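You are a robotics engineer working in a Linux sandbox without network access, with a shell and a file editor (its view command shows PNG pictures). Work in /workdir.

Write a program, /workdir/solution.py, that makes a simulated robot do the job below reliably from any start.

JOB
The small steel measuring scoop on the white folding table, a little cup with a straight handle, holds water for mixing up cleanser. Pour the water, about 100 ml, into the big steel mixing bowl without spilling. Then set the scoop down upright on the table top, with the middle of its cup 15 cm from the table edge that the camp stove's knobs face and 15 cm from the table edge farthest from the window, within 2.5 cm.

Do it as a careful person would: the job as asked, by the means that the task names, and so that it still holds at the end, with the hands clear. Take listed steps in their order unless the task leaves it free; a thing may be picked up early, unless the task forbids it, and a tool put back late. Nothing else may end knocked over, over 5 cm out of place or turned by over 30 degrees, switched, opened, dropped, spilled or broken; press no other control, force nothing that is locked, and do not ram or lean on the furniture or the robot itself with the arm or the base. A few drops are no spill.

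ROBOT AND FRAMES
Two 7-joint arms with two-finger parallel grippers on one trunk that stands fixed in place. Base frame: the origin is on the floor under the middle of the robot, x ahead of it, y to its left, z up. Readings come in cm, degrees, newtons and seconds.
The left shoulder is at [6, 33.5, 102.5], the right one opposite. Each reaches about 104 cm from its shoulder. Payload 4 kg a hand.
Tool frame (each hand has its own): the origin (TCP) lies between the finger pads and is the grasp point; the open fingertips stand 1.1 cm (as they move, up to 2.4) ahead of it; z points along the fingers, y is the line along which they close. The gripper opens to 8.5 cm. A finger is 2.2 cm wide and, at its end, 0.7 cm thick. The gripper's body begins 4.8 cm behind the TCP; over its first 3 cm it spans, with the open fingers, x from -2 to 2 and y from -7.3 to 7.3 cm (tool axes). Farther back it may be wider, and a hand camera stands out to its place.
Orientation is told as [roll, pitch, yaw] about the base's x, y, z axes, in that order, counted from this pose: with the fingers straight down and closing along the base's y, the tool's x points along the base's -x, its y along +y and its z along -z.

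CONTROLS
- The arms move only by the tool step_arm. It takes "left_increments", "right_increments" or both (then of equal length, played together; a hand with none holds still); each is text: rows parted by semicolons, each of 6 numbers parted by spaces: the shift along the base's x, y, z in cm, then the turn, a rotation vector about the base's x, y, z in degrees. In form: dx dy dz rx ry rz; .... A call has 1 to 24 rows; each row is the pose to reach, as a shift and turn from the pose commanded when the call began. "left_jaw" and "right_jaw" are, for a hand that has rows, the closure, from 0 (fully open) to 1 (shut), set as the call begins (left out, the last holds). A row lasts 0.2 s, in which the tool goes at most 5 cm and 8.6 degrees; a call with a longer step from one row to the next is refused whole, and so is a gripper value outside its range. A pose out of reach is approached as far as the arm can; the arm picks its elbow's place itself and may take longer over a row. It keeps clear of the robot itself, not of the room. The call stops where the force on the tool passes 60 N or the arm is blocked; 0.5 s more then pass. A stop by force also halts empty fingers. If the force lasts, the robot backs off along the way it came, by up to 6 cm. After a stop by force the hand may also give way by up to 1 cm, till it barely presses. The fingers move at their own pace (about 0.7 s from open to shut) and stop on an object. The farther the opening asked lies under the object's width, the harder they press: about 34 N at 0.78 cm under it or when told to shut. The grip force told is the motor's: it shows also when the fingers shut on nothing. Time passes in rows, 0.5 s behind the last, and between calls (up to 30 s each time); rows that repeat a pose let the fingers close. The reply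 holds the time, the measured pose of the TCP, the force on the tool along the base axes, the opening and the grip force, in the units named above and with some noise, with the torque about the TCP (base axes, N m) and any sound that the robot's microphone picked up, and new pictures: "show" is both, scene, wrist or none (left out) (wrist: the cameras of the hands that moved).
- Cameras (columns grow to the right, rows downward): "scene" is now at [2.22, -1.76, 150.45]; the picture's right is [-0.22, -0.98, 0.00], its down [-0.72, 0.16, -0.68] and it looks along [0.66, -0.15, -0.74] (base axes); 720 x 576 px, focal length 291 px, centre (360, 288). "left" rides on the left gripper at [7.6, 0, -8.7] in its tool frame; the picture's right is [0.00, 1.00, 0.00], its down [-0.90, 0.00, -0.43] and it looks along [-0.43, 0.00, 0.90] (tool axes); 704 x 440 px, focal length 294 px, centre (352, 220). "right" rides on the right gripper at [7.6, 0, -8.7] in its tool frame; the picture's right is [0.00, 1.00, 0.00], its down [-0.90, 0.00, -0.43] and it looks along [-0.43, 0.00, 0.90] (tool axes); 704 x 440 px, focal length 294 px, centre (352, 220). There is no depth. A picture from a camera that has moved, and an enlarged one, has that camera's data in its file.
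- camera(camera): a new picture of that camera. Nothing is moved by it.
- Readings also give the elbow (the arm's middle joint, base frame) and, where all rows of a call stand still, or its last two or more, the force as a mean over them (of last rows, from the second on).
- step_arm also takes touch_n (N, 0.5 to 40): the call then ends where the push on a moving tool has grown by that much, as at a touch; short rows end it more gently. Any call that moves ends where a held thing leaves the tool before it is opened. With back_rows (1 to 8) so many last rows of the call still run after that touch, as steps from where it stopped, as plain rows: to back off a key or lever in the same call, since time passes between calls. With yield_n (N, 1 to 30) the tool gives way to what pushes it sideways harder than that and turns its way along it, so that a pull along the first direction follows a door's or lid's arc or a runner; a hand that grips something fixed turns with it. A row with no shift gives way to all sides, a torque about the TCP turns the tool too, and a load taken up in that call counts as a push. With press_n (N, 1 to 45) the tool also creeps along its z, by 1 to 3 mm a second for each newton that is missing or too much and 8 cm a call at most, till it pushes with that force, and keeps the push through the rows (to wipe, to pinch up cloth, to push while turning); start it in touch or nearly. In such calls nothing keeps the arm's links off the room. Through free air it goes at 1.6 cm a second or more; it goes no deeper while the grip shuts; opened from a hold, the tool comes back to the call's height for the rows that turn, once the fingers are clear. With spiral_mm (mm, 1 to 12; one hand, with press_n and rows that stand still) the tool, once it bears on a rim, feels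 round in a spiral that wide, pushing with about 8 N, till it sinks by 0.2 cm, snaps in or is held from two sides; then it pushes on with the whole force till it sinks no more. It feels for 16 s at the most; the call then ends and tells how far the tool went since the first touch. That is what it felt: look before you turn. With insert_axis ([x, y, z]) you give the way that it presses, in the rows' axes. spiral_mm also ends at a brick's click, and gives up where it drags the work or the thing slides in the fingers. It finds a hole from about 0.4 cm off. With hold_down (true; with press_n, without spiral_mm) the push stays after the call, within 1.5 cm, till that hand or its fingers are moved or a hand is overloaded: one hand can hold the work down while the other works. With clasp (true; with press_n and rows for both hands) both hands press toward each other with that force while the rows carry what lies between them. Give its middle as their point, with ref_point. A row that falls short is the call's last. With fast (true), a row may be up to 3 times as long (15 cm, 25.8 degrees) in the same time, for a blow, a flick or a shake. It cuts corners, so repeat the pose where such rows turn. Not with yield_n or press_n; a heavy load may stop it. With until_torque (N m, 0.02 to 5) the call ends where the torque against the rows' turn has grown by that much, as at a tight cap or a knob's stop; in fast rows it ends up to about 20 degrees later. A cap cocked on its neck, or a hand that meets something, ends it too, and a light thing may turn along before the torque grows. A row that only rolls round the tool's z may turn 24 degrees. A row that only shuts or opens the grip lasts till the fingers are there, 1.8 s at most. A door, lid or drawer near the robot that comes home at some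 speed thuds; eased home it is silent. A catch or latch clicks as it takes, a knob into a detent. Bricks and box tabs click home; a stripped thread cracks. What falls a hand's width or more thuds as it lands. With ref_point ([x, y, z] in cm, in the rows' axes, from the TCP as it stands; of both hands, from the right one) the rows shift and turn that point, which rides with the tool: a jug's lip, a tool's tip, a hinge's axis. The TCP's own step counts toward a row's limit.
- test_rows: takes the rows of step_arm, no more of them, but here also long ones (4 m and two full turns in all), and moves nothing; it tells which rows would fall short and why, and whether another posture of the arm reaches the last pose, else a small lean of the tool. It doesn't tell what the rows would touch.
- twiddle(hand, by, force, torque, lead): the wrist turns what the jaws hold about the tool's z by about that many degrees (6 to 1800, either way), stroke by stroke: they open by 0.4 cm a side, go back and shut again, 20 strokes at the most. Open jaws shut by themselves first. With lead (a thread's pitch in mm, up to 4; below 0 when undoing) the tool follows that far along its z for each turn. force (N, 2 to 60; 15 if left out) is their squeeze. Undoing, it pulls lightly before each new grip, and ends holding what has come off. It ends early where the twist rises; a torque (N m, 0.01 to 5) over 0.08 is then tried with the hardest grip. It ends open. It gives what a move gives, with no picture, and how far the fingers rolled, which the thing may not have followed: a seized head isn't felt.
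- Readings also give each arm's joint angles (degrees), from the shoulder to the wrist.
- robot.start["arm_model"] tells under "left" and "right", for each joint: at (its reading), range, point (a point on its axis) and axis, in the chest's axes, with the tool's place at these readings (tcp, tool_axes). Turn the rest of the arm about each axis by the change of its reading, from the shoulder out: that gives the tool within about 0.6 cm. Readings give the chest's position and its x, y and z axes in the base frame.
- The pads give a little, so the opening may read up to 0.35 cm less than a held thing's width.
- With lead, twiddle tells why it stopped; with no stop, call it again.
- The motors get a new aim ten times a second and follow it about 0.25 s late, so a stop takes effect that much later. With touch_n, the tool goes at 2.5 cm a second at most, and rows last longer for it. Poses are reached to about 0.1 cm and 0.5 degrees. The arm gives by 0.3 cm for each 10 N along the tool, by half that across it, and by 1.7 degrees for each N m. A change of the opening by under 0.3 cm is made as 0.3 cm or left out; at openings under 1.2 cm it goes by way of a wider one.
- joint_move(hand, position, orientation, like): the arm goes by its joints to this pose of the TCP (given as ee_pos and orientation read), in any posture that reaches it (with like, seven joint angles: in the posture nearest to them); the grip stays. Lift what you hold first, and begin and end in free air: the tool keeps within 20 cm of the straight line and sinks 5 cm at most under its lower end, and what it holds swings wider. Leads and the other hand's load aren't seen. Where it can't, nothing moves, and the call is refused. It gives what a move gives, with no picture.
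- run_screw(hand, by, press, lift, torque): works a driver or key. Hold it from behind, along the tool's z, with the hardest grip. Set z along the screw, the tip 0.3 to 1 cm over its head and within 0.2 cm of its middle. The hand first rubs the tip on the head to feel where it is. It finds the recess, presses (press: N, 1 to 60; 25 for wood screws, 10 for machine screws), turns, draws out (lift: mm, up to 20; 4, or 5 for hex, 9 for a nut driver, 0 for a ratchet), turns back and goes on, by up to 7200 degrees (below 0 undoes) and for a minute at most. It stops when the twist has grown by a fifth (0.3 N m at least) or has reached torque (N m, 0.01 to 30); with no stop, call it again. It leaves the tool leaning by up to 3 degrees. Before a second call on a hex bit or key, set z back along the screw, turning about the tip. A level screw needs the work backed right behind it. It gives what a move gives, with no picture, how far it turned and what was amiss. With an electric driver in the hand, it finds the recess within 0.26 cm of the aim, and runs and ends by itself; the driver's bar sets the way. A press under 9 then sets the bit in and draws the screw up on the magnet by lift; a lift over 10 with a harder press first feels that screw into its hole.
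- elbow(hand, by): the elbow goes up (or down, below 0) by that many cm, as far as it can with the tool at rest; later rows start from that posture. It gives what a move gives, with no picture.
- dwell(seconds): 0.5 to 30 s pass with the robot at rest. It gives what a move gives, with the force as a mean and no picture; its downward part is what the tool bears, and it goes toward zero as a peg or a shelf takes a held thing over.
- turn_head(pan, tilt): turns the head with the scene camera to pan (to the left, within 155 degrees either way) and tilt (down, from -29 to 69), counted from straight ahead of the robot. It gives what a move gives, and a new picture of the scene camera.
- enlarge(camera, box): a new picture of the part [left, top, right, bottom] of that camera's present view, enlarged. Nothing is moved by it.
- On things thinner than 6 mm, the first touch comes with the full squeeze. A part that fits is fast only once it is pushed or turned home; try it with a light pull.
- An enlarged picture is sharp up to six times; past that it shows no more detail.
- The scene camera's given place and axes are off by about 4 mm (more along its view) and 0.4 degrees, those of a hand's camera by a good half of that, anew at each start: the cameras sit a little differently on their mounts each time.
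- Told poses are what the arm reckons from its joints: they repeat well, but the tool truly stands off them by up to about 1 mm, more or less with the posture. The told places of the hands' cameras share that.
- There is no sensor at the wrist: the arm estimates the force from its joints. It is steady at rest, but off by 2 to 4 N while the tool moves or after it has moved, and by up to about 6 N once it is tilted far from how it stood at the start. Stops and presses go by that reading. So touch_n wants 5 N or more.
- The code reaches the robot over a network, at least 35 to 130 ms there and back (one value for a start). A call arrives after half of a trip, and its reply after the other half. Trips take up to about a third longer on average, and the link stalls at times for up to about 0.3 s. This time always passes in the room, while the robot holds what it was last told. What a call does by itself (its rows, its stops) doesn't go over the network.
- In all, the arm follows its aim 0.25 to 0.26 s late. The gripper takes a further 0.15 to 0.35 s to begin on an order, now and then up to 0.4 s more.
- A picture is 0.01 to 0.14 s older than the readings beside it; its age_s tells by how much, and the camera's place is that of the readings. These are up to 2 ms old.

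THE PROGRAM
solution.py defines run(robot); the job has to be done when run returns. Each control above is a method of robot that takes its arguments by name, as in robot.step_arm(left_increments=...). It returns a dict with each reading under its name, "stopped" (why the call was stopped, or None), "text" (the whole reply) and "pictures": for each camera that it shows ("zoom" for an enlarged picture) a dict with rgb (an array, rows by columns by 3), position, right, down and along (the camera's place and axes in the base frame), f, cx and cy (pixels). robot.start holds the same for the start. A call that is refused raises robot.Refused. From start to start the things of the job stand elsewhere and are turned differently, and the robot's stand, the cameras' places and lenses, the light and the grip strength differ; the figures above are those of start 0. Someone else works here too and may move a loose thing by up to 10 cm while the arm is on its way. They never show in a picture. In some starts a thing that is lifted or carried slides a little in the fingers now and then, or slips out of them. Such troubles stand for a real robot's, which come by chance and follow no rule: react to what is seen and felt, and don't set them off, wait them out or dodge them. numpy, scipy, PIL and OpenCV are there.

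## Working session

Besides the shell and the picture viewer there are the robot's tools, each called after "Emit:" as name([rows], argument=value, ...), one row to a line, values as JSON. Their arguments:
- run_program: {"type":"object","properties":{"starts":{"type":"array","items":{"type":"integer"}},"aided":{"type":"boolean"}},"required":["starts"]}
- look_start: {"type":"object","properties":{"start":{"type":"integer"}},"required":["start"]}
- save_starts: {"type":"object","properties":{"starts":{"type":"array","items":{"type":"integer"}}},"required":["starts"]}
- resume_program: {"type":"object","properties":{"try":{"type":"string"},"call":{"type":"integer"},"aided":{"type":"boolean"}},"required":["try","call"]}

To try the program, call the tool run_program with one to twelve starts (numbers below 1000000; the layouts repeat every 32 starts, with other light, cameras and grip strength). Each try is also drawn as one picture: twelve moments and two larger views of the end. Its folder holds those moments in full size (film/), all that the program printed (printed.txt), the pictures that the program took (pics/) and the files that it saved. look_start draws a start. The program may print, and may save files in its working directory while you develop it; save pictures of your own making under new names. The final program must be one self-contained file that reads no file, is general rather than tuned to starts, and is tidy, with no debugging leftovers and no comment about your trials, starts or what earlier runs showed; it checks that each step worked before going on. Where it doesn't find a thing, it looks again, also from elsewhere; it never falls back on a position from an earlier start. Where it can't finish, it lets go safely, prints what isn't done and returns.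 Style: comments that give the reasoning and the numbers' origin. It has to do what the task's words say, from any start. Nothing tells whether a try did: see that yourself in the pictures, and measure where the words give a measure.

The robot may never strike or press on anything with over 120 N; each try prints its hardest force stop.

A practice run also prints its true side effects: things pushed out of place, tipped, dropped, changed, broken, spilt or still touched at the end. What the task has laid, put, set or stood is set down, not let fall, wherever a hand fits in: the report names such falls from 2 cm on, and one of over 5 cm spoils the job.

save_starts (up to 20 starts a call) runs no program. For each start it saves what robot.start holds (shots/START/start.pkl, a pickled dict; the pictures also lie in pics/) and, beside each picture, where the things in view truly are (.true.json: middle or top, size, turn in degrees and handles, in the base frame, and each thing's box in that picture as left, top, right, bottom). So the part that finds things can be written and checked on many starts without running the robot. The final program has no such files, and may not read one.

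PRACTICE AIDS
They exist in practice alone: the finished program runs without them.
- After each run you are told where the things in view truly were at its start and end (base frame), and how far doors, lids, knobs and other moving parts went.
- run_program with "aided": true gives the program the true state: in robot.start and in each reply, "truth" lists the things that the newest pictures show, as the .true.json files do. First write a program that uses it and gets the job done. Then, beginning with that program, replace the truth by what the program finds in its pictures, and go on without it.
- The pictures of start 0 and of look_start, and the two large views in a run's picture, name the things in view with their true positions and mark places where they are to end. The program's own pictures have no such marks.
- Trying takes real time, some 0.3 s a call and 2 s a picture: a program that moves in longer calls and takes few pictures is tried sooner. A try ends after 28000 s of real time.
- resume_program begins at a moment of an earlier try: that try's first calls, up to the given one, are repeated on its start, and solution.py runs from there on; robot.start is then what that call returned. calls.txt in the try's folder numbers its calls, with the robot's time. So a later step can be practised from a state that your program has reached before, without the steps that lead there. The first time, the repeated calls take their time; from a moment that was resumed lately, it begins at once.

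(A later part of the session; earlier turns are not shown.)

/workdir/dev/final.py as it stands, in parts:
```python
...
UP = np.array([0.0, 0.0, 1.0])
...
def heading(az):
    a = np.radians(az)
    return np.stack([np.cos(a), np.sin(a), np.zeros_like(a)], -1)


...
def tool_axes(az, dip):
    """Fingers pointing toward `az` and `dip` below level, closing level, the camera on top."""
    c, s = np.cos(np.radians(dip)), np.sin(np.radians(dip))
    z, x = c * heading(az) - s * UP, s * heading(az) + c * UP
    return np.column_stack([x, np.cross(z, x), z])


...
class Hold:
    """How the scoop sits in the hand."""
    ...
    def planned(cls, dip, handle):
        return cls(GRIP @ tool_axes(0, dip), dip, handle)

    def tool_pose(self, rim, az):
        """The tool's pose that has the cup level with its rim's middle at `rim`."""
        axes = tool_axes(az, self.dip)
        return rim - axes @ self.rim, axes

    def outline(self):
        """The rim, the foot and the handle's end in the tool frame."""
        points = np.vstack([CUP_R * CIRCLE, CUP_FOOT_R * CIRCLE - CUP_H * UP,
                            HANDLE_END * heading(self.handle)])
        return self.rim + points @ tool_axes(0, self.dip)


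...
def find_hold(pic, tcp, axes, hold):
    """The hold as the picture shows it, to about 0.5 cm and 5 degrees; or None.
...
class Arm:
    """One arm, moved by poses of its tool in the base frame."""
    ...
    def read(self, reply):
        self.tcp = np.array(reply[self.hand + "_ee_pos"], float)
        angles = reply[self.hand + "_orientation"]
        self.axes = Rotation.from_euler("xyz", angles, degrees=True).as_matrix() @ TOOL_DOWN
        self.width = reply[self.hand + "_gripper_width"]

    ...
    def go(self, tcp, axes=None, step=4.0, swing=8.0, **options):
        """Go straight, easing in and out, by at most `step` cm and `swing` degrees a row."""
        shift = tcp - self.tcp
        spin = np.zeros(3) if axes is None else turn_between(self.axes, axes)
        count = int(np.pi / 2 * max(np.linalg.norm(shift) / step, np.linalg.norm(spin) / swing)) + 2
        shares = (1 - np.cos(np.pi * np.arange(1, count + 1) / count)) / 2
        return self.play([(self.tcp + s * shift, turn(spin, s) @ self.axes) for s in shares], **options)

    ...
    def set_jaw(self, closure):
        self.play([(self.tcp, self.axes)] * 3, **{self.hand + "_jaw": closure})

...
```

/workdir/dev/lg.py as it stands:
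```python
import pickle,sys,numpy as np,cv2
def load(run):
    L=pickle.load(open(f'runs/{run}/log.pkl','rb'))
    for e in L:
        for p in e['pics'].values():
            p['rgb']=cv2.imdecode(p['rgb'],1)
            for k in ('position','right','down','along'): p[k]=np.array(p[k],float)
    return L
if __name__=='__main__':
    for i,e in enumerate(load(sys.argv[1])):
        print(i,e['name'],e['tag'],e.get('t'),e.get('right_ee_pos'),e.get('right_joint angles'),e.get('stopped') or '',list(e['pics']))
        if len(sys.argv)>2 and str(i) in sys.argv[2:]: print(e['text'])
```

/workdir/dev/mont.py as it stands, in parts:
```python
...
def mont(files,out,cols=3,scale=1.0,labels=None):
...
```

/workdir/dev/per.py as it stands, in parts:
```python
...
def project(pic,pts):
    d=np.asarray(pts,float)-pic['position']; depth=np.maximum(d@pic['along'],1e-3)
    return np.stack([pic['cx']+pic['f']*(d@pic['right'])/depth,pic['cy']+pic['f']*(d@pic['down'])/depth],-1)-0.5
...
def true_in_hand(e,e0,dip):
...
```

Emit:
resume_program(try="009_start4", call=18, aided=true)

```text
start 4: the program ran to its end; ended at 48 s after 17 calls; force stops 0; side effects: measuring cup is still touched; picture: runs/010_start4/film.png
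truly, at the start (base frame, cm): measuring cup middle [47.7, 4.8, 76.6], turned 135.0 degrees; steel mixing bowl middle [70.4, -19.7, 77.9], turned -141.0 degrees; glass pot lid middle [72.3, 30.9, 103.9], turned -97.0 degrees; left burner knob middle [64.8, 15.4, 78.8], turned to 0.0 degrees (shut 0.0, open 160.0); stock pot middle [72.4, 30.7, 92.0], turned -45.0 degrees; berry skin middle [45.6, -2.3, 74.2], turned -5.0 degrees; left wind shield middle [62.5, 47.4, 90.1], turned to 0.0 degrees (shut 90.0, open 0.0); igniter button middle [71.4, 9.2, 79.2], slid to -0.0 (shut 0.0, open 0.6); stove grate middle [79.4, 23.8, 81.4], turned -45.0 degrees
truly, at the end (base frame, cm): measuring cup middle [47.9, 4.1, 85.8], turned 133.0 degrees; steel mixing bowl middle [70.4, -19.7, 77.9], turned -141.0 degrees; berry skin middle [45.6, -2.3, 74.2], turned -5.0 degrees; left burner knob middle [64.8, 15.4, 78.8], turned to 0.0 degrees (shut 0.0, open 160.0); igniter button middle [71.4, 9.2, 79.2], slid to -0.0 (shut 0.0, open 0.6); right burner knob middle [77.6, 2.6, 78.8], turned to 0.0 degrees (shut 0.0, open 160.0); stock pot middle [72.4, 30.7, 92.0], turned -45.0 degrees; stove grate middle [79.4, 23.8, 81.4], turned -45.0 degrees; shop towel middle [77.6, -19.9, 74.0], its own corners [[59.3, -19.2, 74.1], [78.4, -38.3, 74.2], [96.0, -20.6, 74.1], [76.9, -1.5, 74.1]], 100% lying open; camp stove middle [79.8, 23.2, 78.6], turned -45.0 degrees; glass pot lid middle [72.3, 30.9, 103.9], turned -97.0 degrees; left wind shield middle [62.5, 47.4, 90.1], turned to 0.0 degrees (shut 90.0, open 0.0)
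truly, parts that move: left burner knob turns from 0 (shut) to 160 (open) degrees: 0 at the start, 0 to 0 on the way, 0 at the end; left wind shield turns from 90 (shut) to 0 (open) degrees: 0 at the start, 0 to 0 on the way, 0 at the end; igniter button slides from 0 (shut) to 6 (open) mm: -0 at the start, -0 to -0 on the way, -0 at the end; right burner knob turns from 0 (shut) to 160 (open) degrees: 0 at the start, 0 to 0 on the way, 0 at the end
28.3 78.12 7.68 35.6 -2.1 ([47.6, 4.8, 78.1], 0, 135.0) 
29.4 79.14 7.68 35.9 -2.1 ([47.6, 4.9, 79.1], 0, 135.0) 
30.4 80.08 7.68 35.2 -1.9 ([47.6, 4.9, 80.0], 0, 135.0) 
31.4 81.21 7.68 36.2 -2.2 ([47.6, 4.9, 81.1], 0, 135.0) 
33.3 82.17 7.75 35.1 -0.8 ([47.8, 4.2, 78.1], 12, 133.0) 
34.3 83.17 7.75 35.4 -2.7 ([47.9, 4.2, 79.2], 12, 133.0) 
35.3 84.18 7.75 35.8 -1.1 ([47.8, 4.2, 80.2], 12, 133.0) 
36.3 85.18 7.75 34.8 -2.0 ([47.8, 4.2, 80.8], 13, 133.0) 
37.3 86.14 7.75 34.8 -1.8 ([47.9, 4.1, 81.8], 13, 133.0) 
38.3 87.09 7.75 35.3 -1.6 ([47.9, 4.1, 82.8], 13, 133.0) 
39.3 88.14 7.75 35.4 -1.9 ([47.9, 4.2, 83.8], 13, 133.0) 
40.2 89.13 7.75 34.9 -2.9 ([47.9, 4.2, 84.8], 13, 133.0) 
41.2 90.18 7.75 35.6 -1.0 ([47.9, 4.1, 85.8], 13, 133.0) 
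42.8 90.15 7.75 34.9 -1.1 ([47.9, 4.1, 85.8], 13, 133.0) 
44.4 90.15 7.75 34.7 -1.1 ([47.9, 4.1, 85.8], 13, 133.0) 
46.0 90.15 7.75 35.4 -1.0 ([47.9, 4.1, 85.8], 13, 133.0) 
47.6 90.15 7.75 35.3 -1.1 ([47.9, 4.1, 85.8], 13, 133.0)
```

```bash
cd /workdir && cp solution.py dev/steplift.py && cat > solution.py <<'E'
def run(robot):
    robot.dwell(seconds=1)
E
```

```text
(no output)
```

Emit:
resume_program(try="009_start4", call=22)

```text
start 4: the program ran to its end; ended at 37 s after 1 calls; force stops 0; side effects: spilled 17 ml or g; something was spilt; picture: runs/011_start4/film.png
truly, at the start (base frame, cm): measuring cup middle [47.7, 4.8, 76.6], turned 135.0 degrees; steel mixing bowl middle [70.4, -19.7, 77.9], turned -141.0 degrees; glass pot lid middle [72.3, 30.9, 103.9], turned -97.0 degrees; left burner knob middle [64.8, 15.4, 78.8], turned to 0.0 degrees (shut 0.0, open 160.0); stock pot middle [72.4, 30.7, 92.0], turned -45.0 degrees; berry skin middle [45.6, -2.3, 74.2], turned -5.0 degrees; left wind shield middle [62.5, 47.4, 90.1], turned to 0.0 degrees (shut 90.0, open 0.0); igniter button middle [71.4, 9.2, 79.2], slid to -0.0 (shut 0.0, open 0.6); stove grate middle [79.4, 23.8, 81.4], turned -45.0 degrees
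truly, at the end (base frame, cm): measuring cup middle [49.8, 2.8, 76.6], turned 101.0 degrees; steel mixing bowl middle [70.4, -19.7, 77.9], turned -141.0 degrees; berry skin middle [45.6, -2.3, 74.2], turned -5.0 degrees; left burner knob middle [64.8, 15.4, 78.8], turned to 0.0 degrees (shut 0.0, open 160.0); igniter button middle [71.4, 9.2, 79.2], slid to -0.0 (shut 0.0, open 0.6); right burner knob middle [77.6, 2.6, 78.8], turned to 0.0 degrees (shut 0.0, open 160.0); stock pot middle [72.4, 30.7, 92.0], turned -45.0 degrees; stove grate middle [79.4, 23.8, 81.4], turned -45.0 degrees; glass pot lid middle [72.3, 30.9, 103.9], turned -97.0 degrees; shop towel middle [77.6, -19.9, 74.0], its own corners [[59.3, -19.2, 74.1], [78.4, -38.3, 74.2], [96.0, -20.6, 74.1], [76.9, -1.5, 74.1]], 100% lying open; camp stove middle [79.8, 23.2, 78.6], turned -45.0 degrees; left wind shield middle [62.5, 47.4, 90.1], turned to 0.0 degrees (shut 90.0, open 0.0)
truly, parts that move: left burner knob turns from 0 (shut) to 160 (open) degrees: 0 at the start, 0 to 0 on the way, 0 at the end; left wind shield turns from 90 (shut) to 0 (open) degrees: 0 at the start, 0 to 0 on the way, 0 at the end; igniter button slides from 0 (shut) to 6 (open) mm: -0 at the start, -0 to -0 on the way, -0 at the end; right burner knob turns from 0 (shut) to 160 (open) degrees: 0 at the start, 0 to 0 on the way, 0 at the end
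```

Emit:
resume_program(try="009_start4", call=54)

```text
start 4: the program ran to its end; ended at 96 s after 1 calls; force stops 0; side effects: spilled 16 ml or g; measuring cup is still touched; something was spilt; picture: runs/012_start4/film.png
truly, at the start (base frame, cm): measuring cup middle [47.7, 4.8, 76.6], turned 135.0 degrees; steel mixing bowl middle [70.4, -19.7, 77.9], turned -141.0 degrees; glass pot lid middle [72.3, 30.9, 103.9], turned -97.0 degrees; left burner knob middle [64.8, 15.4, 78.8], turned to 0.0 degrees (shut 0.0, open 160.0); stock pot middle [72.4, 30.7, 92.0], turned -45.0 degrees; berry skin middle [45.6, -2.3, 74.2], turned -5.0 degrees; left wind shield middle [62.5, 47.4, 90.1], turned to 0.0 degrees (shut 90.0, open 0.0); igniter button middle [71.4, 9.2, 79.2], slid to -0.0 (shut 0.0, open 0.6); stove grate middle [79.4, 23.8, 81.4], turned -45.0 degrees
truly, at the end (base frame, cm): measuring cup middle [63.8, -17.1, 88.5], turned 68.0 degrees; steel mixing bowl middle [70.4, -19.7, 77.9], turned -141.0 degrees; shop towel middle [77.6, -19.9, 74.0], its own corners [[59.3, -19.2, 74.0], [78.4, -38.3, 74.2], [96.0, -20.6, 74.1], [76.9, -1.5, 74.1]], 100% lying open; right burner knob middle [77.6, 2.6, 78.8], turned to 0.0 degrees (shut 0.0, open 160.0); igniter button middle [71.4, 9.2, 79.2], slid to -0.0 (shut 0.0, open 0.6); left burner knob middle [64.8, 15.4, 78.8], turned to 0.0 degrees (shut 0.0, open 160.0); lid middle [100.6, -27.1, 82.9], turned -55.0 degrees; cleanser tub middle [100.6, -27.1, 78.7], turned -55.0 degrees; left wind shield middle [62.5, 47.4, 90.1], turned to 0.0 degrees (shut 90.0, open 0.0)
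truly, parts that move: left burner knob turns from 0 (shut) to 160 (open) degrees: 0 at the start, 0 to 0 on the way, 0 at the end; left wind shield turns from 90 (shut) to 0 (open) degrees: 0 at the start, 0 to 0 on the way, 0 at the end; igniter button slides from 0 (shut) to 6 (open) mm: -0 at the start, -0 to -0 on the way, -0 at the end; right burner knob turns from 0 (shut) to 160 (open) degrees: 0 at the start, 0 to 0 on the way, 0 at the end; right wind shield turns from 90 (shut) to 0 (open) degrees: 0 at the start, 0 to 0 on the way, 0 at the end
```

```bash
cd /workdir && cat > solution.py <<'E'
import numpy as np
def run(robot):
    def show(r):
        t=r.get('truth') or []
        if isinstance(t,dict): t=t.get('things',t)
        c=[x for x in t if x['name']=='measuring cup']
        c=c[0] if c else None
        print(r['t'],r['right_ee_pos'][2],r['right_gripper_width'],r['right_grasp_force'],c and (np.round(np.array(c['centre'])-r['right_ee_pos'],1).tolist(),c['tilt'],c['yaw']),(r.get('stopped') or '')[:40])
    for i in range(11):
        r=robot.step_arm(right_increments='0 0 1 0 0 0'); show(r)
        if r['right_gripper_width']<6: break
    for i in range(2): show(robot.dwell(seconds=3))
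E
```

```text
(no output)
```

Emit:
resume_program(try="009_start4", call=38, aided=true)

```text
start 4: the program ran to its end; ended at 67 s after 7 calls; force stops 0; side effects: spilled 17 ml or g; something was spilt; picture: runs/013_start4/film.png
truly, at the start (base frame, cm): measuring cup middle [47.7, 4.8, 76.6], turned 135.0 degrees; steel mixing bowl middle [70.4, -19.7, 77.9], turned -141.0 degrees; glass pot lid middle [72.3, 30.9, 103.9], turned -97.0 degrees; left burner knob middle [64.8, 15.4, 78.8], turned to 0.0 degrees (shut 0.0, open 160.0); stock pot middle [72.4, 30.7, 92.0], turned -45.0 degrees; berry skin middle [45.6, -2.3, 74.2], turned -5.0 degrees; left wind shield middle [62.5, 47.4, 90.1], turned to 0.0 degrees (shut 90.0, open 0.0); igniter button middle [71.4, 9.2, 79.2], slid to -0.0 (shut 0.0, open 0.6); stove grate middle [79.4, 23.8, 81.4], turned -45.0 degrees
truly, at the end (base frame, cm): measuring cup middle [50.2, 2.9, 76.6], turned 91.0 degrees; steel mixing bowl middle [70.4, -19.7, 77.9], turned -141.0 degrees; left burner knob middle [64.8, 15.4, 78.8], turned to 0.0 degrees (shut 0.0, open 160.0); igniter button middle [71.4, 9.2, 79.2], slid to -0.0 (shut 0.0, open 0.6); right burner knob middle [77.6, 2.6, 78.8], turned to 0.0 degrees (shut 0.0, open 160.0); shop towel middle [77.6, -19.9, 74.0], its own corners [[59.3, -19.2, 74.1], [78.4, -38.3, 74.2], [96.0, -20.6, 74.1], [76.9, -1.5, 74.1]], 100% lying open; stove grate middle [79.4, 23.8, 81.4], turned -45.0 degrees; camp stove middle [79.8, 23.2, 78.6], turned -45.0 degrees; stock pot middle [72.4, 30.7, 92.0], turned -45.0 degrees; left wind shield middle [62.5, 47.4, 90.1], turned to 0.0 degrees (shut 90.0, open 0.0); glass pot lid middle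 [72.3, 30.9, 103.9], turned -97.0 degrees
truly, parts that move: left burner knob turns from 0 (shut) to 160 (open) degrees: 0 at the start, 0 to 0 on the way, 0 at the end; left wind shield turns from 90 (shut) to 0 (open) degrees: 0 at the start, 0 to 0 on the way, 0 at the end; igniter button slides from 0 (shut) to 6 (open) mm: -0 at the start, -0 to -0 on the way, -0 at the end; right burner knob turns from 0 (shut) to 160 (open) degrees: 0 at the start, 0 to 0 on the way, 0 at the end
56.4 79.1 7.75 36.5 ([-0.5, 4.1, -1.6], 0, 96.0) 
57.2 80.19 7.75 35.7 ([-0.5, 4.1, -1.7], 0, 96.0) 
58.1 81.12 7.75 35.9 ([-0.4, 4.1, -1.6], 0, 96.0) 
58.9 82.32 7.21 2.3 ([0.0, 4.5, -5.7], 7, 92.0) 
59.4 82.24 3.32 1.5 ([-0.1, 4.5, -5.6], 0, 91.0) stopped in row 1 (right hand): the held 
62.9 82.24 0.0 26.7 ([-0.1, 4.5, -5.6], 0, 91.0) 
66.5 82.24 0.0 26.4 ([-0.1, 4.5, -5.6], 0, 91.0)
```

```bash
cd /workdir && cat > dev/exp.py <<'E'

# ---- experiment
def cup_of(r):
    t=r.get('truth') or []
    if isinstance(t,dict): t=t.get('things',t)
    c=[x for x in t if x['name']=='measuring cup']
    return c[0] if c else None
def rim_of(c): return np.array(c['centre'])+4.3*heading(c['yaw']-180)+2.6*UP
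def run(robot):
    arm=Arm(robot,'right')
    def show(tag):
        r=robot.dwell(seconds=0.5); arm.read(r); c=cup_of(r)
        print(tag,r['t'],np.round(arm.tcp[2],1),r['right_gripper_width'],r['right_grasp_force'],r['right_force'],c and (np.round(np.array(c['centre'])-r['right_ee_pos'],1).tolist(),c['tilt'],c['yaw']))
        return c
    for k in range(4):
        arm.go(arm.tcp+(92-arm.tcp[2])*UP)
        c=cup_of(robot.camera(camera='right'))
        if c['tilt']>3: break
        rim=rim_of(c); axes=tool_axes(c['yaw']-180,90)
        arm.go(rim+8*UP,axes); arm.go(rim+2*UP,axes)
        print(arm.go(rim-3.7*UP,axes,step=0.5,touch_n=6)); show('down')
        robot.step_arm(right_increments='0 0 0 0 0 0',right_jaw=1.0,show='wrist'); show('shut')
        z=arm.tcp[2]
        arm.go(arm.tcp+10*UP,step=1.5); show('up')
        if arm.width>7:
            arm.go(arm.tcp+(z-arm.tcp[2])*UP,step=1.0,touch_n=6); show('back')
        else: arm.go(arm.tcp+5*UP)
        arm.set_jaw(0)
E
cat dev/final.py dev/exp.py > solution.py
```

```text
(no output)
```

Emit:
resume_program(try="009_start4", call=10, aided=true)

```text
start 4: the program ran to its end; ended at 63 s after 27 calls; force stops 0; side effects: measuring cup tipped; spilled 110 ml or g; something was spilt; picture: runs/014_start4/film.png
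truly, at the start (base frame, cm): measuring cup middle [47.7, 4.8, 76.6], turned 135.0 degrees; steel mixing bowl middle [70.4, -19.7, 77.9], turned -141.0 degrees; glass pot lid middle [72.3, 30.9, 103.9], turned -97.0 degrees; left burner knob middle [64.8, 15.4, 78.8], turned to 0.0 degrees (shut 0.0, open 160.0); stock pot middle [72.4, 30.7, 92.0], turned -45.0 degrees; berry skin middle [45.6, -2.3, 74.2], turned -5.0 degrees; left wind shield middle [62.5, 47.4, 90.1], turned to 0.0 degrees (shut 90.0, open 0.0); igniter button middle [71.4, 9.2, 79.2], slid to -0.0 (shut 0.0, open 0.6); stove grate middle [79.4, 23.8, 81.4], turned -45.0 degrees
truly, at the end (base frame, cm): measuring cup middle [22.1, 119.3, 2.7], turned 44.0 degrees; steel mixing bowl middle [70.4, -19.7, 77.9], turned -141.0 degrees; berry skin middle [43.0, -4.4, 74.2], turned -28.0 degrees; left burner knob middle [64.8, 15.4, 78.8], turned to 0.0 degrees (shut 0.0, open 160.0); igniter button middle [71.4, 9.2, 79.2], slid to -0.0 (shut 0.0, open 0.6); left wind shield middle [62.5, 47.4, 90.1], turned to 0.0 degrees (shut 90.0, open 0.0); stock pot middle [72.4, 30.7, 92.0], turned -45.0 degrees
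truly, parts that move: left burner knob turns from 0 (shut) to 160 (open) degrees: 0 at the start, 0 to 0 on the way, 0 at the end; left wind shield turns from 90 (shut) to 0 (open) degrees: 0 at the start, 0 to 0 on the way, 0 at the end; igniter button slides from 0 (shut) to 6 (open) mm: -0 at the start, -0 to -0 on the way, -0 at the end; right burner knob turns from 0 (shut) to 160 (open) degrees: 0 at the start, 0 to 0 on the way, 0 at the end
True
down 31.6 75.5 8.53 0.0 [0.0, -1.1, 0.6] ([-3.0, 3.1, 1.1], 0, 135.0)
shut 34.4 75.8 7.96 33.5 [-1.6, -0.8, 5.1] ([-3.0, 3.1, 0.8], 0, 135.0)
up 38.1 84.9 0.0 29.2 [-0.3, 0.6, -0.5] ([-10.1, 2.3, -7.9], 2, 136.0)
True
down 52.0 76.0 8.53 0.1 [0.1, 0.5, 0.5] ([-10.9, 108.8, -73.3], 85, 44.0)
shut 54.9 76.3 0.0 26.9 [-0.8, -1.1, 7.2] ([-11.0, 108.7, -73.6], 85, 44.0)
up 59.0 85.9 0.0 26.5 [-0.7, -0.5, 0.9] ([-11.0, 108.8, -83.2], 85, 44.0)
```

```bash
cd /workdir && cat > dev/exp.py <<'E'

# ---- experiment
OPEN=7.4; STEP=0.6; DIP=55
def cup_of(r):
    t=r.get('truth') or []
    if isinstance(t,dict): t=t.get('things',t)
    c=[x for x in t if x['name']=='measuring cup']
    return c[0] if c else None
def rim_of(c): return np.array(c['centre'])+4.3*heading(c['yaw']-180)+2.6*UP
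def run(robot):
    arm=Arm(robot,'right')
    def show(tag):
        r=robot.dwell(seconds=0.5); arm.read(r); c=cup_of(r)
        print(tag,r['t'],np.round(arm.tcp[2],1),r['right_gripper_width'],r['right_grasp_force'],c and (np.round(np.array(c['centre'])-r['right_ee_pos'],1).tolist(),c['tilt'],c['yaw']))
        return c
    for k in range(5):
        c=cup_of(robot.camera(camera='right'))
        if c is None or c['tilt']>3 or c['centre'][2]<75: break
        rim=rim_of(c); hold=Hold.planned(DIP,55); tcp,axes=hold.tool_pose(rim,c['yaw']-55)
        arm.go(tcp-9*axes[:,2]+3*UP,axes); arm.go(tcp-6*axes[:,2],axes); arm.go(tcp,axes,step=1.5,touch_n=8)
        arm.set_jaw(1-OPEN/8.53); show('shut')
        z=arm.tcp[2]
        arm.go(arm.tcp+11*UP,step=STEP); c=show('up')
        if c['centre'][2]>78:
            arm.go(arm.tcp+(z-arm.tcp[2])*UP,step=1.0,touch_n=6); show('back')
        else: arm.go(arm.tcp+5*UP)
        arm.set_jaw(0); arm.go(arm.tcp-7*axes[:,2])
E
cat dev/final.py dev/exp.py > solution.py
```

```text
(no output)
```

Emit:
resume_program(try="009_start4", call=10, aided=true)

```text
start 4: the program ran to its end; ended at 151 s after 65 calls; force stops 0; side effects: none; picture: runs/015_start4/film.png
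truly, at the start (base frame, cm): measuring cup middle [47.7, 4.8, 76.6], turned 135.0 degrees; steel mixing bowl middle [70.4, -19.7, 77.9], turned -141.0 degrees; glass pot lid middle [72.3, 30.9, 103.9], turned -97.0 degrees; left burner knob middle [64.8, 15.4, 78.8], turned to 0.0 degrees (shut 0.0, open 160.0); stock pot middle [72.4, 30.7, 92.0], turned -45.0 degrees; berry skin middle [45.6, -2.3, 74.2], turned -5.0 degrees; left wind shield middle [62.5, 47.4, 90.1], turned to 0.0 degrees (shut 90.0, open 0.0); igniter button middle [71.4, 9.2, 79.2], slid to -0.0 (shut 0.0, open 0.6); stove grate middle [79.4, 23.8, 81.4], turned -45.0 degrees
truly, at the end (base frame, cm): measuring cup middle [48.0, 4.4, 76.6], turned 137.0 degrees; steel mixing bowl middle [70.4, -19.7, 77.9], turned -141.0 degrees; berry skin middle [45.6, -2.3, 74.2], turned -5.0 degrees; left burner knob middle [64.8, 15.4, 78.8], turned to 0.0 degrees (shut 0.0, open 160.0); igniter button middle [71.4, 9.2, 79.2], slid to -0.0 (shut 0.0, open 0.6); right burner knob middle [77.6, 2.6, 78.8], turned to 0.0 degrees (shut 0.0, open 160.0); shop towel middle [77.6, -19.9, 74.0], its own corners [[59.3, -19.2, 74.1], [78.4, -38.3, 74.2], [96.0, -20.6, 74.1], [76.9, -1.5, 74.1]], 100% lying open; stove grate middle [79.4, 23.8, 81.4], turned -45.0 degrees; camp stove middle [79.8, 23.2, 78.6], turned -45.0 degrees; stock pot middle [72.4, 30.7, 92.0], turned -45.0 degrees; left wind shield middle [62.5, 47.4, 90.1], turned to 0.0 degrees (shut 90.0, open 0.0); glass pot lid middle [72.3, 30.9, 103.9], turned -97.0 degrees
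truly, parts that move: left burner knob turns from 0 (shut) to 160 (open) degrees: 0 at the start, 0 to 0 on the way, 0 at the end; left wind shield turns from 90 (shut) to 0 (open) degrees: 0 at the start, 0 to 0 on the way, 0 at the end; igniter button slides from 0 (shut) to 6 (open) mm: -0 at the start, -0 to -0 on the way, -0 at the end; right burner knob turns from 0 (shut) to 160 (open) degrees: 0 at the start, 0 to 0 on the way, 0 at the end
shut 25.8 76.7 7.72 20.7 ([-2.9, 3.4, -0.1], 0, 135.0)
up 34.1 87.7 7.72 20.2 ([-2.9, 3.4, -0.1], 0, 135.0)
back 40.9 76.8 7.72 20.8 ([-2.9, 3.4, -0.1], 0, 135.0)
shut 52.6 76.7 7.72 21.1 ([-2.9, 3.4, -0.1], 0, 135.0)
up 60.9 87.7 7.72 20.7 ([-2.9, 3.3, -0.1], 0, 135.0)
back 67.6 76.8 7.72 21.4 ([-2.9, 3.3, -0.1], 0, 135.0)
shut 79.1 76.8 7.72 17.3 ([-2.8, 3.3, -0.2], 0, 135.0)
up 87.5 87.8 7.72 16.8 ([-2.9, 3.4, -0.2], 0, 135.0)
back 94.2 76.8 7.72 16.9 ([-2.8, 3.3, -0.1], 0, 135.0)
shut 105.9 76.8 7.72 21.4 ([-2.8, 3.3, -0.2], 0, 135.0)
up 114.2 87.8 7.68 19.7 ([-2.9, 3.5, -0.3], 3, 137.0)
back 120.9 76.9 7.68 19.1 ([-2.9, 3.5, -0.3], 3, 137.0)
shut 132.6 76.7 7.72 16.9 ([-3.0, 3.2, -0.1], 0, 137.0)
up 140.8 87.7 7.72 16.9 ([-3.0, 3.2, -0.1], 0, 137.0)
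back 148.1 76.8 7.75 21.0 ([-2.9, 3.2, -0.2], 2, 136.0)
```

```bash
cd /workdir && sed -i 's/^OPEN=.*/OPEN=0; STEP=0.6; DIP=55/; s/for k in range(5)/for k in range(3)/' dev/exp.py && cat dev/final.py dev/exp.py > solution.py; python3 - <<'E'
import glob,pickle
for r in sorted(glob.glob('runs/00[789]*')):
    L=pickle.load(open(r+'/log.pkl','rb')); f=[e['right_grasp_force'] for e in L if e.get('right_gripper_width') and 7.5<e['right_gripper_width']<8]
    print(r[5:],f and (min(f),max(f)),end='; ')
E
```

```text
007_start0 (32.4, 33.8); 007_start1 (26.1, 27.7); 007_start10 []; 007_start14 (29.0, 30.8); 007_start2 (41.1, 43.5); 007_start7 (21.2, 22.3); 008_start10 (38.8, 41.1); 008_start3 (19.3, 21.0); 008_start8 (19.6, 21.5); 009_start11 (24.9, 26.9); 009_start12 (26.2, 30.8); 009_start13 []; 009_start15 (34.5, 40.7); 009_start16 (20.3, 24.2); 009_start17 (32.3, 38.2); 009_start18 (29.7, 31.9); 009_start19 (39.5, 42.0); 009_start4 (31.0, 35.8); 009_start5 (28.1, 30.3); 009_start6 (17.8, 21.3); 009_start9 (18.2, 20.8); 
```

Emit:
resume_program(try="009_start4", call=10, aided=true)

```text
start 4: the program ran to its end; ended at 98 s after 39 calls; force stops 0; side effects: none; picture: runs/016_start4/film.png
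truly, at the start (base frame, cm): measuring cup middle [47.7, 4.8, 76.6], turned 135.0 degrees; steel mixing bowl middle [70.4, -19.7, 77.9], turned -141.0 degrees; glass pot lid middle [72.3, 30.9, 103.9], turned -97.0 degrees; left burner knob middle [64.8, 15.4, 78.8], turned to 0.0 degrees (shut 0.0, open 160.0); stock pot middle [72.4, 30.7, 92.0], turned -45.0 degrees; berry skin middle [45.6, -2.3, 74.2], turned -5.0 degrees; left wind shield middle [62.5, 47.4, 90.1], turned to 0.0 degrees (shut 90.0, open 0.0); igniter button middle [71.4, 9.2, 79.2], slid to -0.0 (shut 0.0, open 0.6); stove grate middle [79.4, 23.8, 81.4], turned -45.0 degrees
truly, at the end (base frame, cm): measuring cup middle [48.3, 4.4, 76.6], turned 134.0 degrees; steel mixing bowl middle [70.4, -19.7, 77.9], turned -141.0 degrees; berry skin middle [45.6, -2.3, 74.2], turned -5.0 degrees; left burner knob middle [64.8, 15.4, 78.8], turned to 0.0 degrees (shut 0.0, open 160.0); igniter button middle [71.4, 9.2, 79.2], slid to -0.0 (shut 0.0, open 0.6); right burner knob middle [77.6, 2.6, 78.8], turned to 0.0 degrees (shut 0.0, open 160.0); shop towel middle [77.6, -19.9, 74.0], its own corners [[59.3, -19.2, 74.1], [78.4, -38.3, 74.2], [96.0, -20.6, 74.1], [76.9, -1.5, 74.1]], 100% lying open; stove grate middle [79.4, 23.8, 81.4], turned -45.0 degrees; camp stove middle [79.8, 23.2, 78.6], turned -45.0 degrees; stock pot middle [72.4, 30.7, 92.0], turned -45.0 degrees; left wind shield middle [62.5, 47.4, 90.1], turned to 0.0 degrees (shut 90.0, open 0.0); glass pot lid middle [72.3, 30.9, 103.9], turned -97.0 degrees
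truly, parts that move: left burner knob turns from 0 (shut) to 160 (open) degrees: 0 at the start, 0 to 0 on the way, 0 at the end; left wind shield turns from 90 (shut) to 0 (open) degrees: 0 at the start, 0 to 0 on the way, 0 at the end; igniter button slides from 0 (shut) to 6 (open) mm: -0 at the start, -0 to -0 on the way, -0 at the end; right burner knob turns from 0 (shut) to 160 (open) degrees: 0 at the start, 0 to 0 on the way, 0 at the end
shut 25.9 76.7 7.72 36.0 ([-2.9, 3.4, -0.1], 0, 135.0)
up 34.2 87.7 7.72 35.2 ([-2.9, 3.4, -0.1], 0, 135.0)
back 40.9 76.8 7.72 35.6 ([-2.9, 3.4, -0.1], 0, 135.0)
shut 52.6 76.8 7.75 35.5 ([-2.9, 3.3, -0.2], 0, 135.0)
up 60.9 87.8 7.75 35.5 ([-2.9, 3.3, -0.2], 0, 135.0)
back 67.6 76.8 7.75 34.8 ([-2.9, 3.3, -0.2], 0, 135.0)
shut 79.6 76.8 7.75 35.1 ([-2.8, 3.4, -0.2], 0, 134.0)
up 87.8 87.7 7.72 34.1 ([-2.9, 3.2, -0.0], 4, 133.0)
back 94.6 76.8 7.72 33.7 ([-2.8, 3.2, -0.0], 4, 133.0)
```

```bash
cd /workdir && sed -i 's/^OPEN=.*/OPEN=7.4; STEP=1.5; DIP=55/; s/for k in range(3)/for k in range(5)/' dev/exp.py && cat dev/final.py dev/exp.py > solution.py
```

```text
(no output)
```

Emit:
resume_program(try="009_start4", call=10, aided=true)

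```text
start 4: the program ran to its end; ended at 124 s after 59 calls; force stops 0; side effects: none; picture: runs/017_start4/film.png
truly, at the start (base frame, cm): measuring cup middle [47.7, 4.8, 76.6], turned 135.0 degrees; steel mixing bowl middle [70.4, -19.7, 77.9], turned -141.0 degrees; glass pot lid middle [72.3, 30.9, 103.9], turned -97.0 degrees; left burner knob middle [64.8, 15.4, 78.8], turned to 0.0 degrees (shut 0.0, open 160.0); stock pot middle [72.4, 30.7, 92.0], turned -45.0 degrees; berry skin middle [45.6, -2.3, 74.2], turned -5.0 degrees; left wind shield middle [62.5, 47.4, 90.1], turned to 0.0 degrees (shut 90.0, open 0.0); igniter button middle [71.4, 9.2, 79.2], slid to -0.0 (shut 0.0, open 0.6); stove grate middle [79.4, 23.8, 81.4], turned -45.0 degrees
truly, at the end (base frame, cm): measuring cup middle [48.2, 3.9, 76.6], turned 143.0 degrees; steel mixing bowl middle [70.4, -19.7, 77.9], turned -141.0 degrees; berry skin middle [45.6, -2.3, 74.2], turned -5.0 degrees; left burner knob middle [64.8, 15.4, 78.8], turned to 0.0 degrees (shut 0.0, open 160.0); igniter button middle [71.4, 9.2, 79.2], slid to -0.0 (shut 0.0, open 0.6); right burner knob middle [77.6, 2.6, 78.8], turned to 0.0 degrees (shut 0.0, open 160.0); shop towel middle [77.6, -19.9, 74.0], its own corners [[59.3, -19.2, 74.1], [78.4, -38.3, 74.2], [96.0, -20.6, 74.1], [76.9, -1.5, 74.1]], 100% lying open; stove grate middle [79.4, 23.8, 81.4], turned -45.0 degrees; camp stove middle [79.8, 23.2, 78.6], turned -45.0 degrees; stock pot middle [72.4, 30.7, 92.0], turned -45.0 degrees; left wind shield middle [62.5, 47.4, 90.1], turned to 0.0 degrees (shut 90.0, open 0.0); glass pot lid middle [72.3, 30.9, 103.9], turned -97.0 degrees
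truly, parts that move: left burner knob turns from 0 (shut) to 160 (open) degrees: 0 at the start, 0 to 0 on the way, 0 at the end; left wind shield turns from 90 (shut) to 0 (open) degrees: 0 at the start, 0 to 0 on the way, 0 at the end; igniter button slides from 0 (shut) to 6 (open) mm: -0 at the start, -0 to -0 on the way, -0 at the end; right burner knob turns from 0 (shut) to 160 (open) degrees: 0 at the start, 0 to 0 on the way, 0 at the end
shut 25.8 76.7 7.72 20.7 ([-2.9, 3.4, -0.1], 0, 135.0)
up 30.1 87.7 7.72 20.2 ([-2.9, 3.4, -0.1], 0, 135.0)
back 36.8 76.8 7.72 20.2 ([-2.8, 3.4, -0.2], 0, 135.0)
shut 48.5 76.7 7.72 20.8 ([-2.8, 3.3, -0.1], 0, 135.0)
up 52.8 87.7 7.72 21.2 ([-2.9, 3.4, -0.1], 0, 135.0)
back 59.5 76.7 7.72 20.6 ([-2.9, 3.4, -0.1], 0, 135.0)
shut 71.0 76.8 7.72 17.3 ([-2.9, 3.3, -0.2], 0, 135.0)
up 75.3 87.7 7.68 20.8 ([-2.9, 3.4, -0.3], 2, 136.0)
back 82.0 76.8 7.68 20.1 ([-2.8, 3.5, -0.2], 2, 136.0)
shut 93.5 76.7 7.72 17.4 ([-3.0, 3.3, -0.1], 0, 136.0)
up 96.7 84.3 7.4 0.1 ([-3.3, 2.4, -7.7], 0, 144.0)
shut 110.0 76.8 7.72 17.0 ([-3.4, 2.8, -0.2], 0, 144.0)
up 114.3 87.7 7.72 17.5 ([-3.4, 2.8, -0.3], 4, 143.0)
back 121.0 76.9 7.72 17.0 ([-3.3, 2.8, -0.3], 2, 143.0)
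```

```bash
cd /workdir && cat > dev/exp.py <<'E'

# ---- experiment
OPEN=7.4; STEP=1.0; DIP=55
def cup_of(r):
    t=r.get('truth') or []
    if isinstance(t,dict): t=t.get('things',t)
    c=[x for x in t if x['name']=='measuring cup']
    return c[0] if c else None
def rim_of(c): return np.array(c['centre'])+4.3*heading(c['yaw']-180)+2.6*UP
def run(robot):
    arm=Arm(robot,'right')
    def get():
        r=robot.dwell(seconds=0.5); arm.read(r); return r,cup_of(r)
    for k in range(24):
        r,c0=get()
        if c0 is None or c0['tilt']>3 or c0['centre'][2]<75: break
        rim=rim_of(c0); hold=Hold.planned(DIP,55); tcp,axes=hold.tool_pose(rim,c0['yaw']-55)
        if k==0: arm.go(tcp-9*axes[:,2]+3*UP,axes)
        arm.go(tcp-6*axes[:,2],axes); arm.go(tcp,axes,step=1.5)
        arm.set_jaw(1-OPEN/8.53)
        z=arm.tcp[2]; h0=np.array(c0['centre'])-arm.tcp
        arm.go(arm.tcp+11*UP,step=STEP); r,c=get()
        if c['centre'][2]>78:
            print(k,'held',np.round(np.array(c['centre'])-arm.tcp-h0,1),c['tilt'],end=' | ')
            arm.go(arm.tcp+(z+0.1-arm.tcp[2])*UP,step=2.0)
        else:
            print(k,'OUT at',np.round(arm.tcp[2]-z,1),'moved',np.round(np.array(c['centre'])-c0['centre'],1),c['yaw']-c0['yaw'],c['tilt'],end=' | '); arm.go(arm.tcp+2*UP)
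        arm.set_jaw(0); arm.go(arm.tcp-6*axes[:,2])
E
cat dev/final.py dev/exp.py > solution.py
```

```text
(no output)
```

Emit:
resume_program(try="009_start4", call=10, aided=true)

```text
start 4: the program ran to its end; ended at 429 s after 217 calls; force stops 0; side effects: spilled 33 ml or g; measuring cup was dropped, not set down; something was spilt; measuring cup was let fall 7 cm into its place; picture: runs/018_start4/film.png
truly, at the start (base frame, cm): measuring cup middle [47.7, 4.8, 76.6], turned 135.0 degrees; steel mixing bowl middle [70.4, -19.7, 77.9], turned -141.0 degrees; glass pot lid middle [72.3, 30.9, 103.9], turned -97.0 degrees; left burner knob middle [64.8, 15.4, 78.8], turned to 0.0 degrees (shut 0.0, open 160.0); stock pot middle [72.4, 30.7, 92.0], turned -45.0 degrees; berry skin middle [45.6, -2.3, 74.2], turned -5.0 degrees; left wind shield middle [62.5, 47.4, 90.1], turned to 0.0 degrees (shut 90.0, open 0.0); igniter button middle [71.4, 9.2, 79.2], slid to -0.0 (shut 0.0, open 0.6); stove grate middle [79.4, 23.8, 81.4], turned -45.0 degrees
truly, at the end (base frame, cm): measuring cup middle [46.0, 16.0, 76.6], turned 87.0 degrees; steel mixing bowl middle [70.4, -19.7, 77.9], turned -141.0 degrees; left burner knob middle [64.8, 15.4, 78.8], turned to 0.0 degrees (shut 0.0, open 160.0); igniter button middle [71.4, 9.2, 79.2], slid to -0.0 (shut 0.0, open 0.6); right burner knob middle [77.6, 2.6, 78.8], turned to 0.0 degrees (shut 0.0, open 160.0); stock pot middle [72.4, 30.7, 92.0], turned -45.0 degrees; camp stove middle [79.8, 23.2, 78.6], turned -45.0 degrees; stove grate middle [79.4, 23.8, 81.4], turned -45.0 degrees; glass pot lid middle [72.3, 30.9, 103.9], turned -97.0 degrees; left wind shield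 middle [62.5, 47.4, 90.1], turned to 0.0 degrees (shut 90.0, open 0.0)
truly, parts that move: left burner knob turns from 0 (shut) to 160 (open) degrees: 0 at the start, 0 to 0 on the way, 0 at the end; left wind shield turns from 90 (shut) to 0 (open) degrees: 0 at the start, 0 to 0 on the way, 0 at the end; igniter button slides from 0 (shut) to 6 (open) mm: -0 at the start, -0 to -0 on the way, -0 at the end; right burner knob turns from 0 (shut) to 160 (open) degrees: 0 at the start, 0 to 0 on the way, 0 at the end; stove lid turns from 0 (shut) to 90 (open) degrees: 90 at the start, 90 to 90 on the way, 90 at the end
0 held [ 0.1 -0.   0. ] 0 | 1 OUT at 9.3 moved [1.5 4.6 0.4] -18.0 4 | 2 held [ 0.1 -0.1 -0.1] 2 | 3 held [ 0.  0. -0.] 0 | 4 held [ 0.1 -0.7 -2.4] 0 | 5 held [ 0.  -0.1 -0.2] 4 | 6 held [-0.  -0.1 -0.3] 5 | 7 held [ 0. -0. -0.] 0 | 8 held [ 0.1  0.1 -0. ] 0 | 9 held [ 0.  -0.1 -0.2] 5 | 10 held [ 0.1 -0.1 -0.1] 4 | 11 held [0.1 0.  0. ] 0 | 12 held [-0.  0.  0.] 0 | 13 held [ 0.1 -0.  -0. ] 0 | 14 OUT at 10.0 moved [ 4.5 -0.8  0. ] 10.0 0 | 15 held [ 0.1 -0.1  0. ] 0 | 16 OUT at 11.0 moved [-1.8 -0.6  0. ] -33.0 0 | 17 held [-0. -0.  0.] 0 | 18 held [ 0.  -0.1 -0. ] 0 | 19 held [ 0.   0.1 -0. ] 0 | 20 held [-0.  -0.2 -1.9] 2 | 21 held [ 0.  -0.  -0.1] 0 | 22 OUT at 10.7 moved [-3.3 -2.5  0. ] 3.0 0 | 23 held [ 0.  0. -0.] 0 |
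```

```bash
cd /workdir && python3 - <<'E'
import sys,glob,pickle,numpy as np; sys.path.insert(0,'dev')
from per import tool_pose
for r in sorted(glob.glob('runs/00[789]*')):
    L=pickle.load(open(r+'/log.pkl','rb')); prev=None; out=[]
    for e in L:
        if not e.get('right_ee_pos') or not e.get('right_gripper_width'): continue
        c=e['T']['measuring cup']; p,R=tool_pose(e)
        if c and 7.5<e['right_gripper_width']<8 and 'measuring cup' in e.get('seen',['measuring cup']):
            ih=np.r_[R.T@(np.array(c['centre'])-p),R.T@(np.array(c['handles'][0])-p)]
            if prev is not None and abs(ih-prev[0]).max()>0.33: out.append(f"{e['tag'][-16:]} t{prev[1]}-{e['t']} z{p[2]:.0f} d{np.linalg.norm((ih-prev[0])[:3]):.1f}")
            prev=(ih,e['t'])
        elif not 7.5<e['right_gripper_width']<8: prev=None
    print(r[5:],'; '.join(out))
E
```

```text
007_start0 
007_start1 
007_start10 
007_start14 
007_start2 lift10 t25.2-30.1 z87 d0.2
007_start7 lift2 t24.7-27.1 z87 d0.5; lift10 t27.1-30.0 z87 d0.8; pour71 t47.2-52.5 z87 d0.2; upright t52.5-56.6 z87 d0.3; low t58.9-61.0 z78 d0.5
008_start10 
008_start3 
008_start8 
009_start11 
009_start12 pour t36.0-38.5 z86 d0.6
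009_start13 
009_start15 _over_bowl/carry t34.6-38.2 z88 d0.5; pour t46.0-51.5 z88 d0.3
009_start16 
009_start17 _over_bowl/carry t34.0-39.5 z88 d0.3
009_start18 
009_start19 
009_start4 pick_up/carry t54.9-58.5 z89 d2.5; _over_bowl/carry t58.5-62.3 z89 d0.4; pour t84.1-89.6 z90 d0.6; pick_up/carry t139.8-143.4 z89 d3.0
009_start5 
009_start6 pour t45.3-50.7 z89 d0.4
009_start9 
```

```bash
cd /workdir && cat > dev/hd.py <<'E'
# dataset of in-hand pictures with the true hold
import sys,glob,pickle; sys.path.insert(0,'dev')
import numpy as np
from lg import load
from per import tool_pose,true_in_hand,truecup
def dataset(pat='runs/00[89]*'):
    D=[]
    for r in sorted(glob.glob(pat)):
        try: L=load(r[5:])
        except FileNotFoundError: continue
        last=None; seq=None
        for e in L:
            if e.get('right_ee_pos'): last=e
            e['pose']=tool_pose(last)
            if e['tag'].endswith('check_hold') and e['pics'] and 7.5<last['right_gripper_width']<8:
                c=e['T']['measuring cup']
                if c['centre'][2]<76.75 and c['tilt']<2 and e['tag'].startswith('pick_up'):
                    e0=e; p,R=e['pose']; dip=np.degrees(np.arcsin(-R[2,2])); seq=dict(run=r[5:],dip=dip,hold=e['state']['hold'],items=[]); D.append(seq)
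                if seq is not None:
                    seq['items'].append(dict(tag=e['tag'],pic=e['pics']['right'],pose=e['pose'],true=true_in_hand(e,e0,dip),est=e['state']['hold'],width=last['right_gripper_width']))
    return D
if __name__=='__main__':
    import final as F, cv2
    from mont import mont
    D=dataset(); pickle.dump(D,open('dev/hd.pkl','wb'))
    ims=[];lab=[]
    for s in D:
        h=F.Hold(**s['hold']); out=[]
        for it in s['items']:
            h=F.find_hold(it['pic'],*it['pose'],h) or h
            err=np.array([h.rim[0],h.rim[2],h.dip])-it['true']; out.append('%.1f,%.1f,%d'%tuple(err))
            if s['run'] in('009_start6',):
                im=it['pic']['rgb'][:,:,::-1].copy(); p,R=it['pose']
                for hh,col in((h,(0,0,255)),(F.Hold(np.array([it['true'][0],h.rim[1],it['true'][1]]),it['true'][2],0),(0,255,0))):
                    for q in F.project(it['pic'],p+hh.outline()[:-1]@R.T): cv2.circle(im,tuple(np.round(q).astype(int).tolist()),1,col,-1)
                ims.append(im[60:,130:570]); lab.append(it['tag'][:14])
        print(s['run'],int(s['dip']),' | '.join(out))
    mont(ims,'dev/m1.png',4,0.9,lab)
E
python3 dev/hd.py
```

```text
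008_start10 59 0.0,-0.1,0 | -0.1,-0.0,0 | -0.0,-0.1,0 | -0.3,0.1,0 | -0.2,0.1,0 | -0.0,0.1,0 | -0.1,0.0,0
008_start3 54 0.2,-0.5,0 | 0.2,-0.5,-1 | 0.1,-0.5,0 | 0.0,-0.1,-4 | 0.2,-0.4,-3 | 0.1,-0.4,-1 | -0.0,-0.5,0
008_start8 39 0.3,-0.4,1 | 0.4,-0.3,0 | 0.3,-0.7,4 | 0.0,-0.2,0 | 0.3,-0.3,0 | 0.2,-0.2,0 | 0.2,-0.3,0
009_start11 54 0.3,0.1,-1 | 0.3,0.1,-1 | 0.3,0.0,0 | 0.1,0.0,0 | 0.2,0.6,-4 | 0.0,0.2,1 | 0.2,0.1,0
009_start12 59 -0.1,-0.6,0 | -0.0,-0.7,0 | -0.1,-0.6,0 | -0.2,-0.3,0 | -0.2,-0.4,0 | 0.0,-0.6,1 | -0.1,-0.5,0
009_start15 59 0.1,-0.3,0 | 0.1,-0.3,0 | 0.2,-0.2,-1 | 0.2,0.0,-2 | 0.1,-0.2,0 | 0.1,-0.2,0 | 0.2,-0.1,-1
009_start16 54 0.3,-0.2,0 | 0.3,-0.1,0 | -0.0,0.1,1 | 0.0,0.3,-1 | 0.0,-0.0,1 | 0.1,-0.1,1 | 0.0,-0.1,2
009_start17 54 -0.0,-0.5,0 | -0.1,-0.4,0 | -0.1,-0.5,0
009_start18 54 0.2,0.2,0 | 0.3,0.1,0 | 0.1,0.3,0 | 0.2,0.4,-2 | 0.1,0.8,-2 | 0.2,0.6,-2 | 0.1,0.3,1
009_start19 54 0.4,-0.1,0 | 0.6,0.0,-2 | 0.3,0.4,-2 | 0.2,0.3,0 | 0.1,0.3,0 | 0.3,0.2,0 | 0.3,0.2,1
009_start4 54 -0.3,0.2,0 | -0.3,0.2,0
009_start4 55 -0.3,0.2,-1 | -0.1,0.2,-1 | -0.6,-0.1,4 | -0.8,0.2,3 | -0.5,-0.0,3
009_start4 55 -0.3,0.2,0 | -0.3,0.2,-1
009_start5 55 0.1,-0.2,-1 | 0.1,-0.3,-2 | 0.1,-0.2,0 | -0.2,0.0,0 | 0.1,0.3,-2 | 0.1,0.3,-2 | 0.1,0.3,-2
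009_start6 64 0.1,-0.1,0 | 0.0,0.0,0 | -1.4,2.4,8 | -1.6,3.0,0 | -1.6,3.2,0 | -2.3,5.9,8 | -2.2,5.7,10
009_start9 59 0.2,-0.2,0 | 0.2,-0.1,-2 | 0.1,-0.3,0 | -0.1,0.2,-1 | 0.1,0.1,-2 | 0.1,-0.3,0 | 0.0,-0.3,0
```

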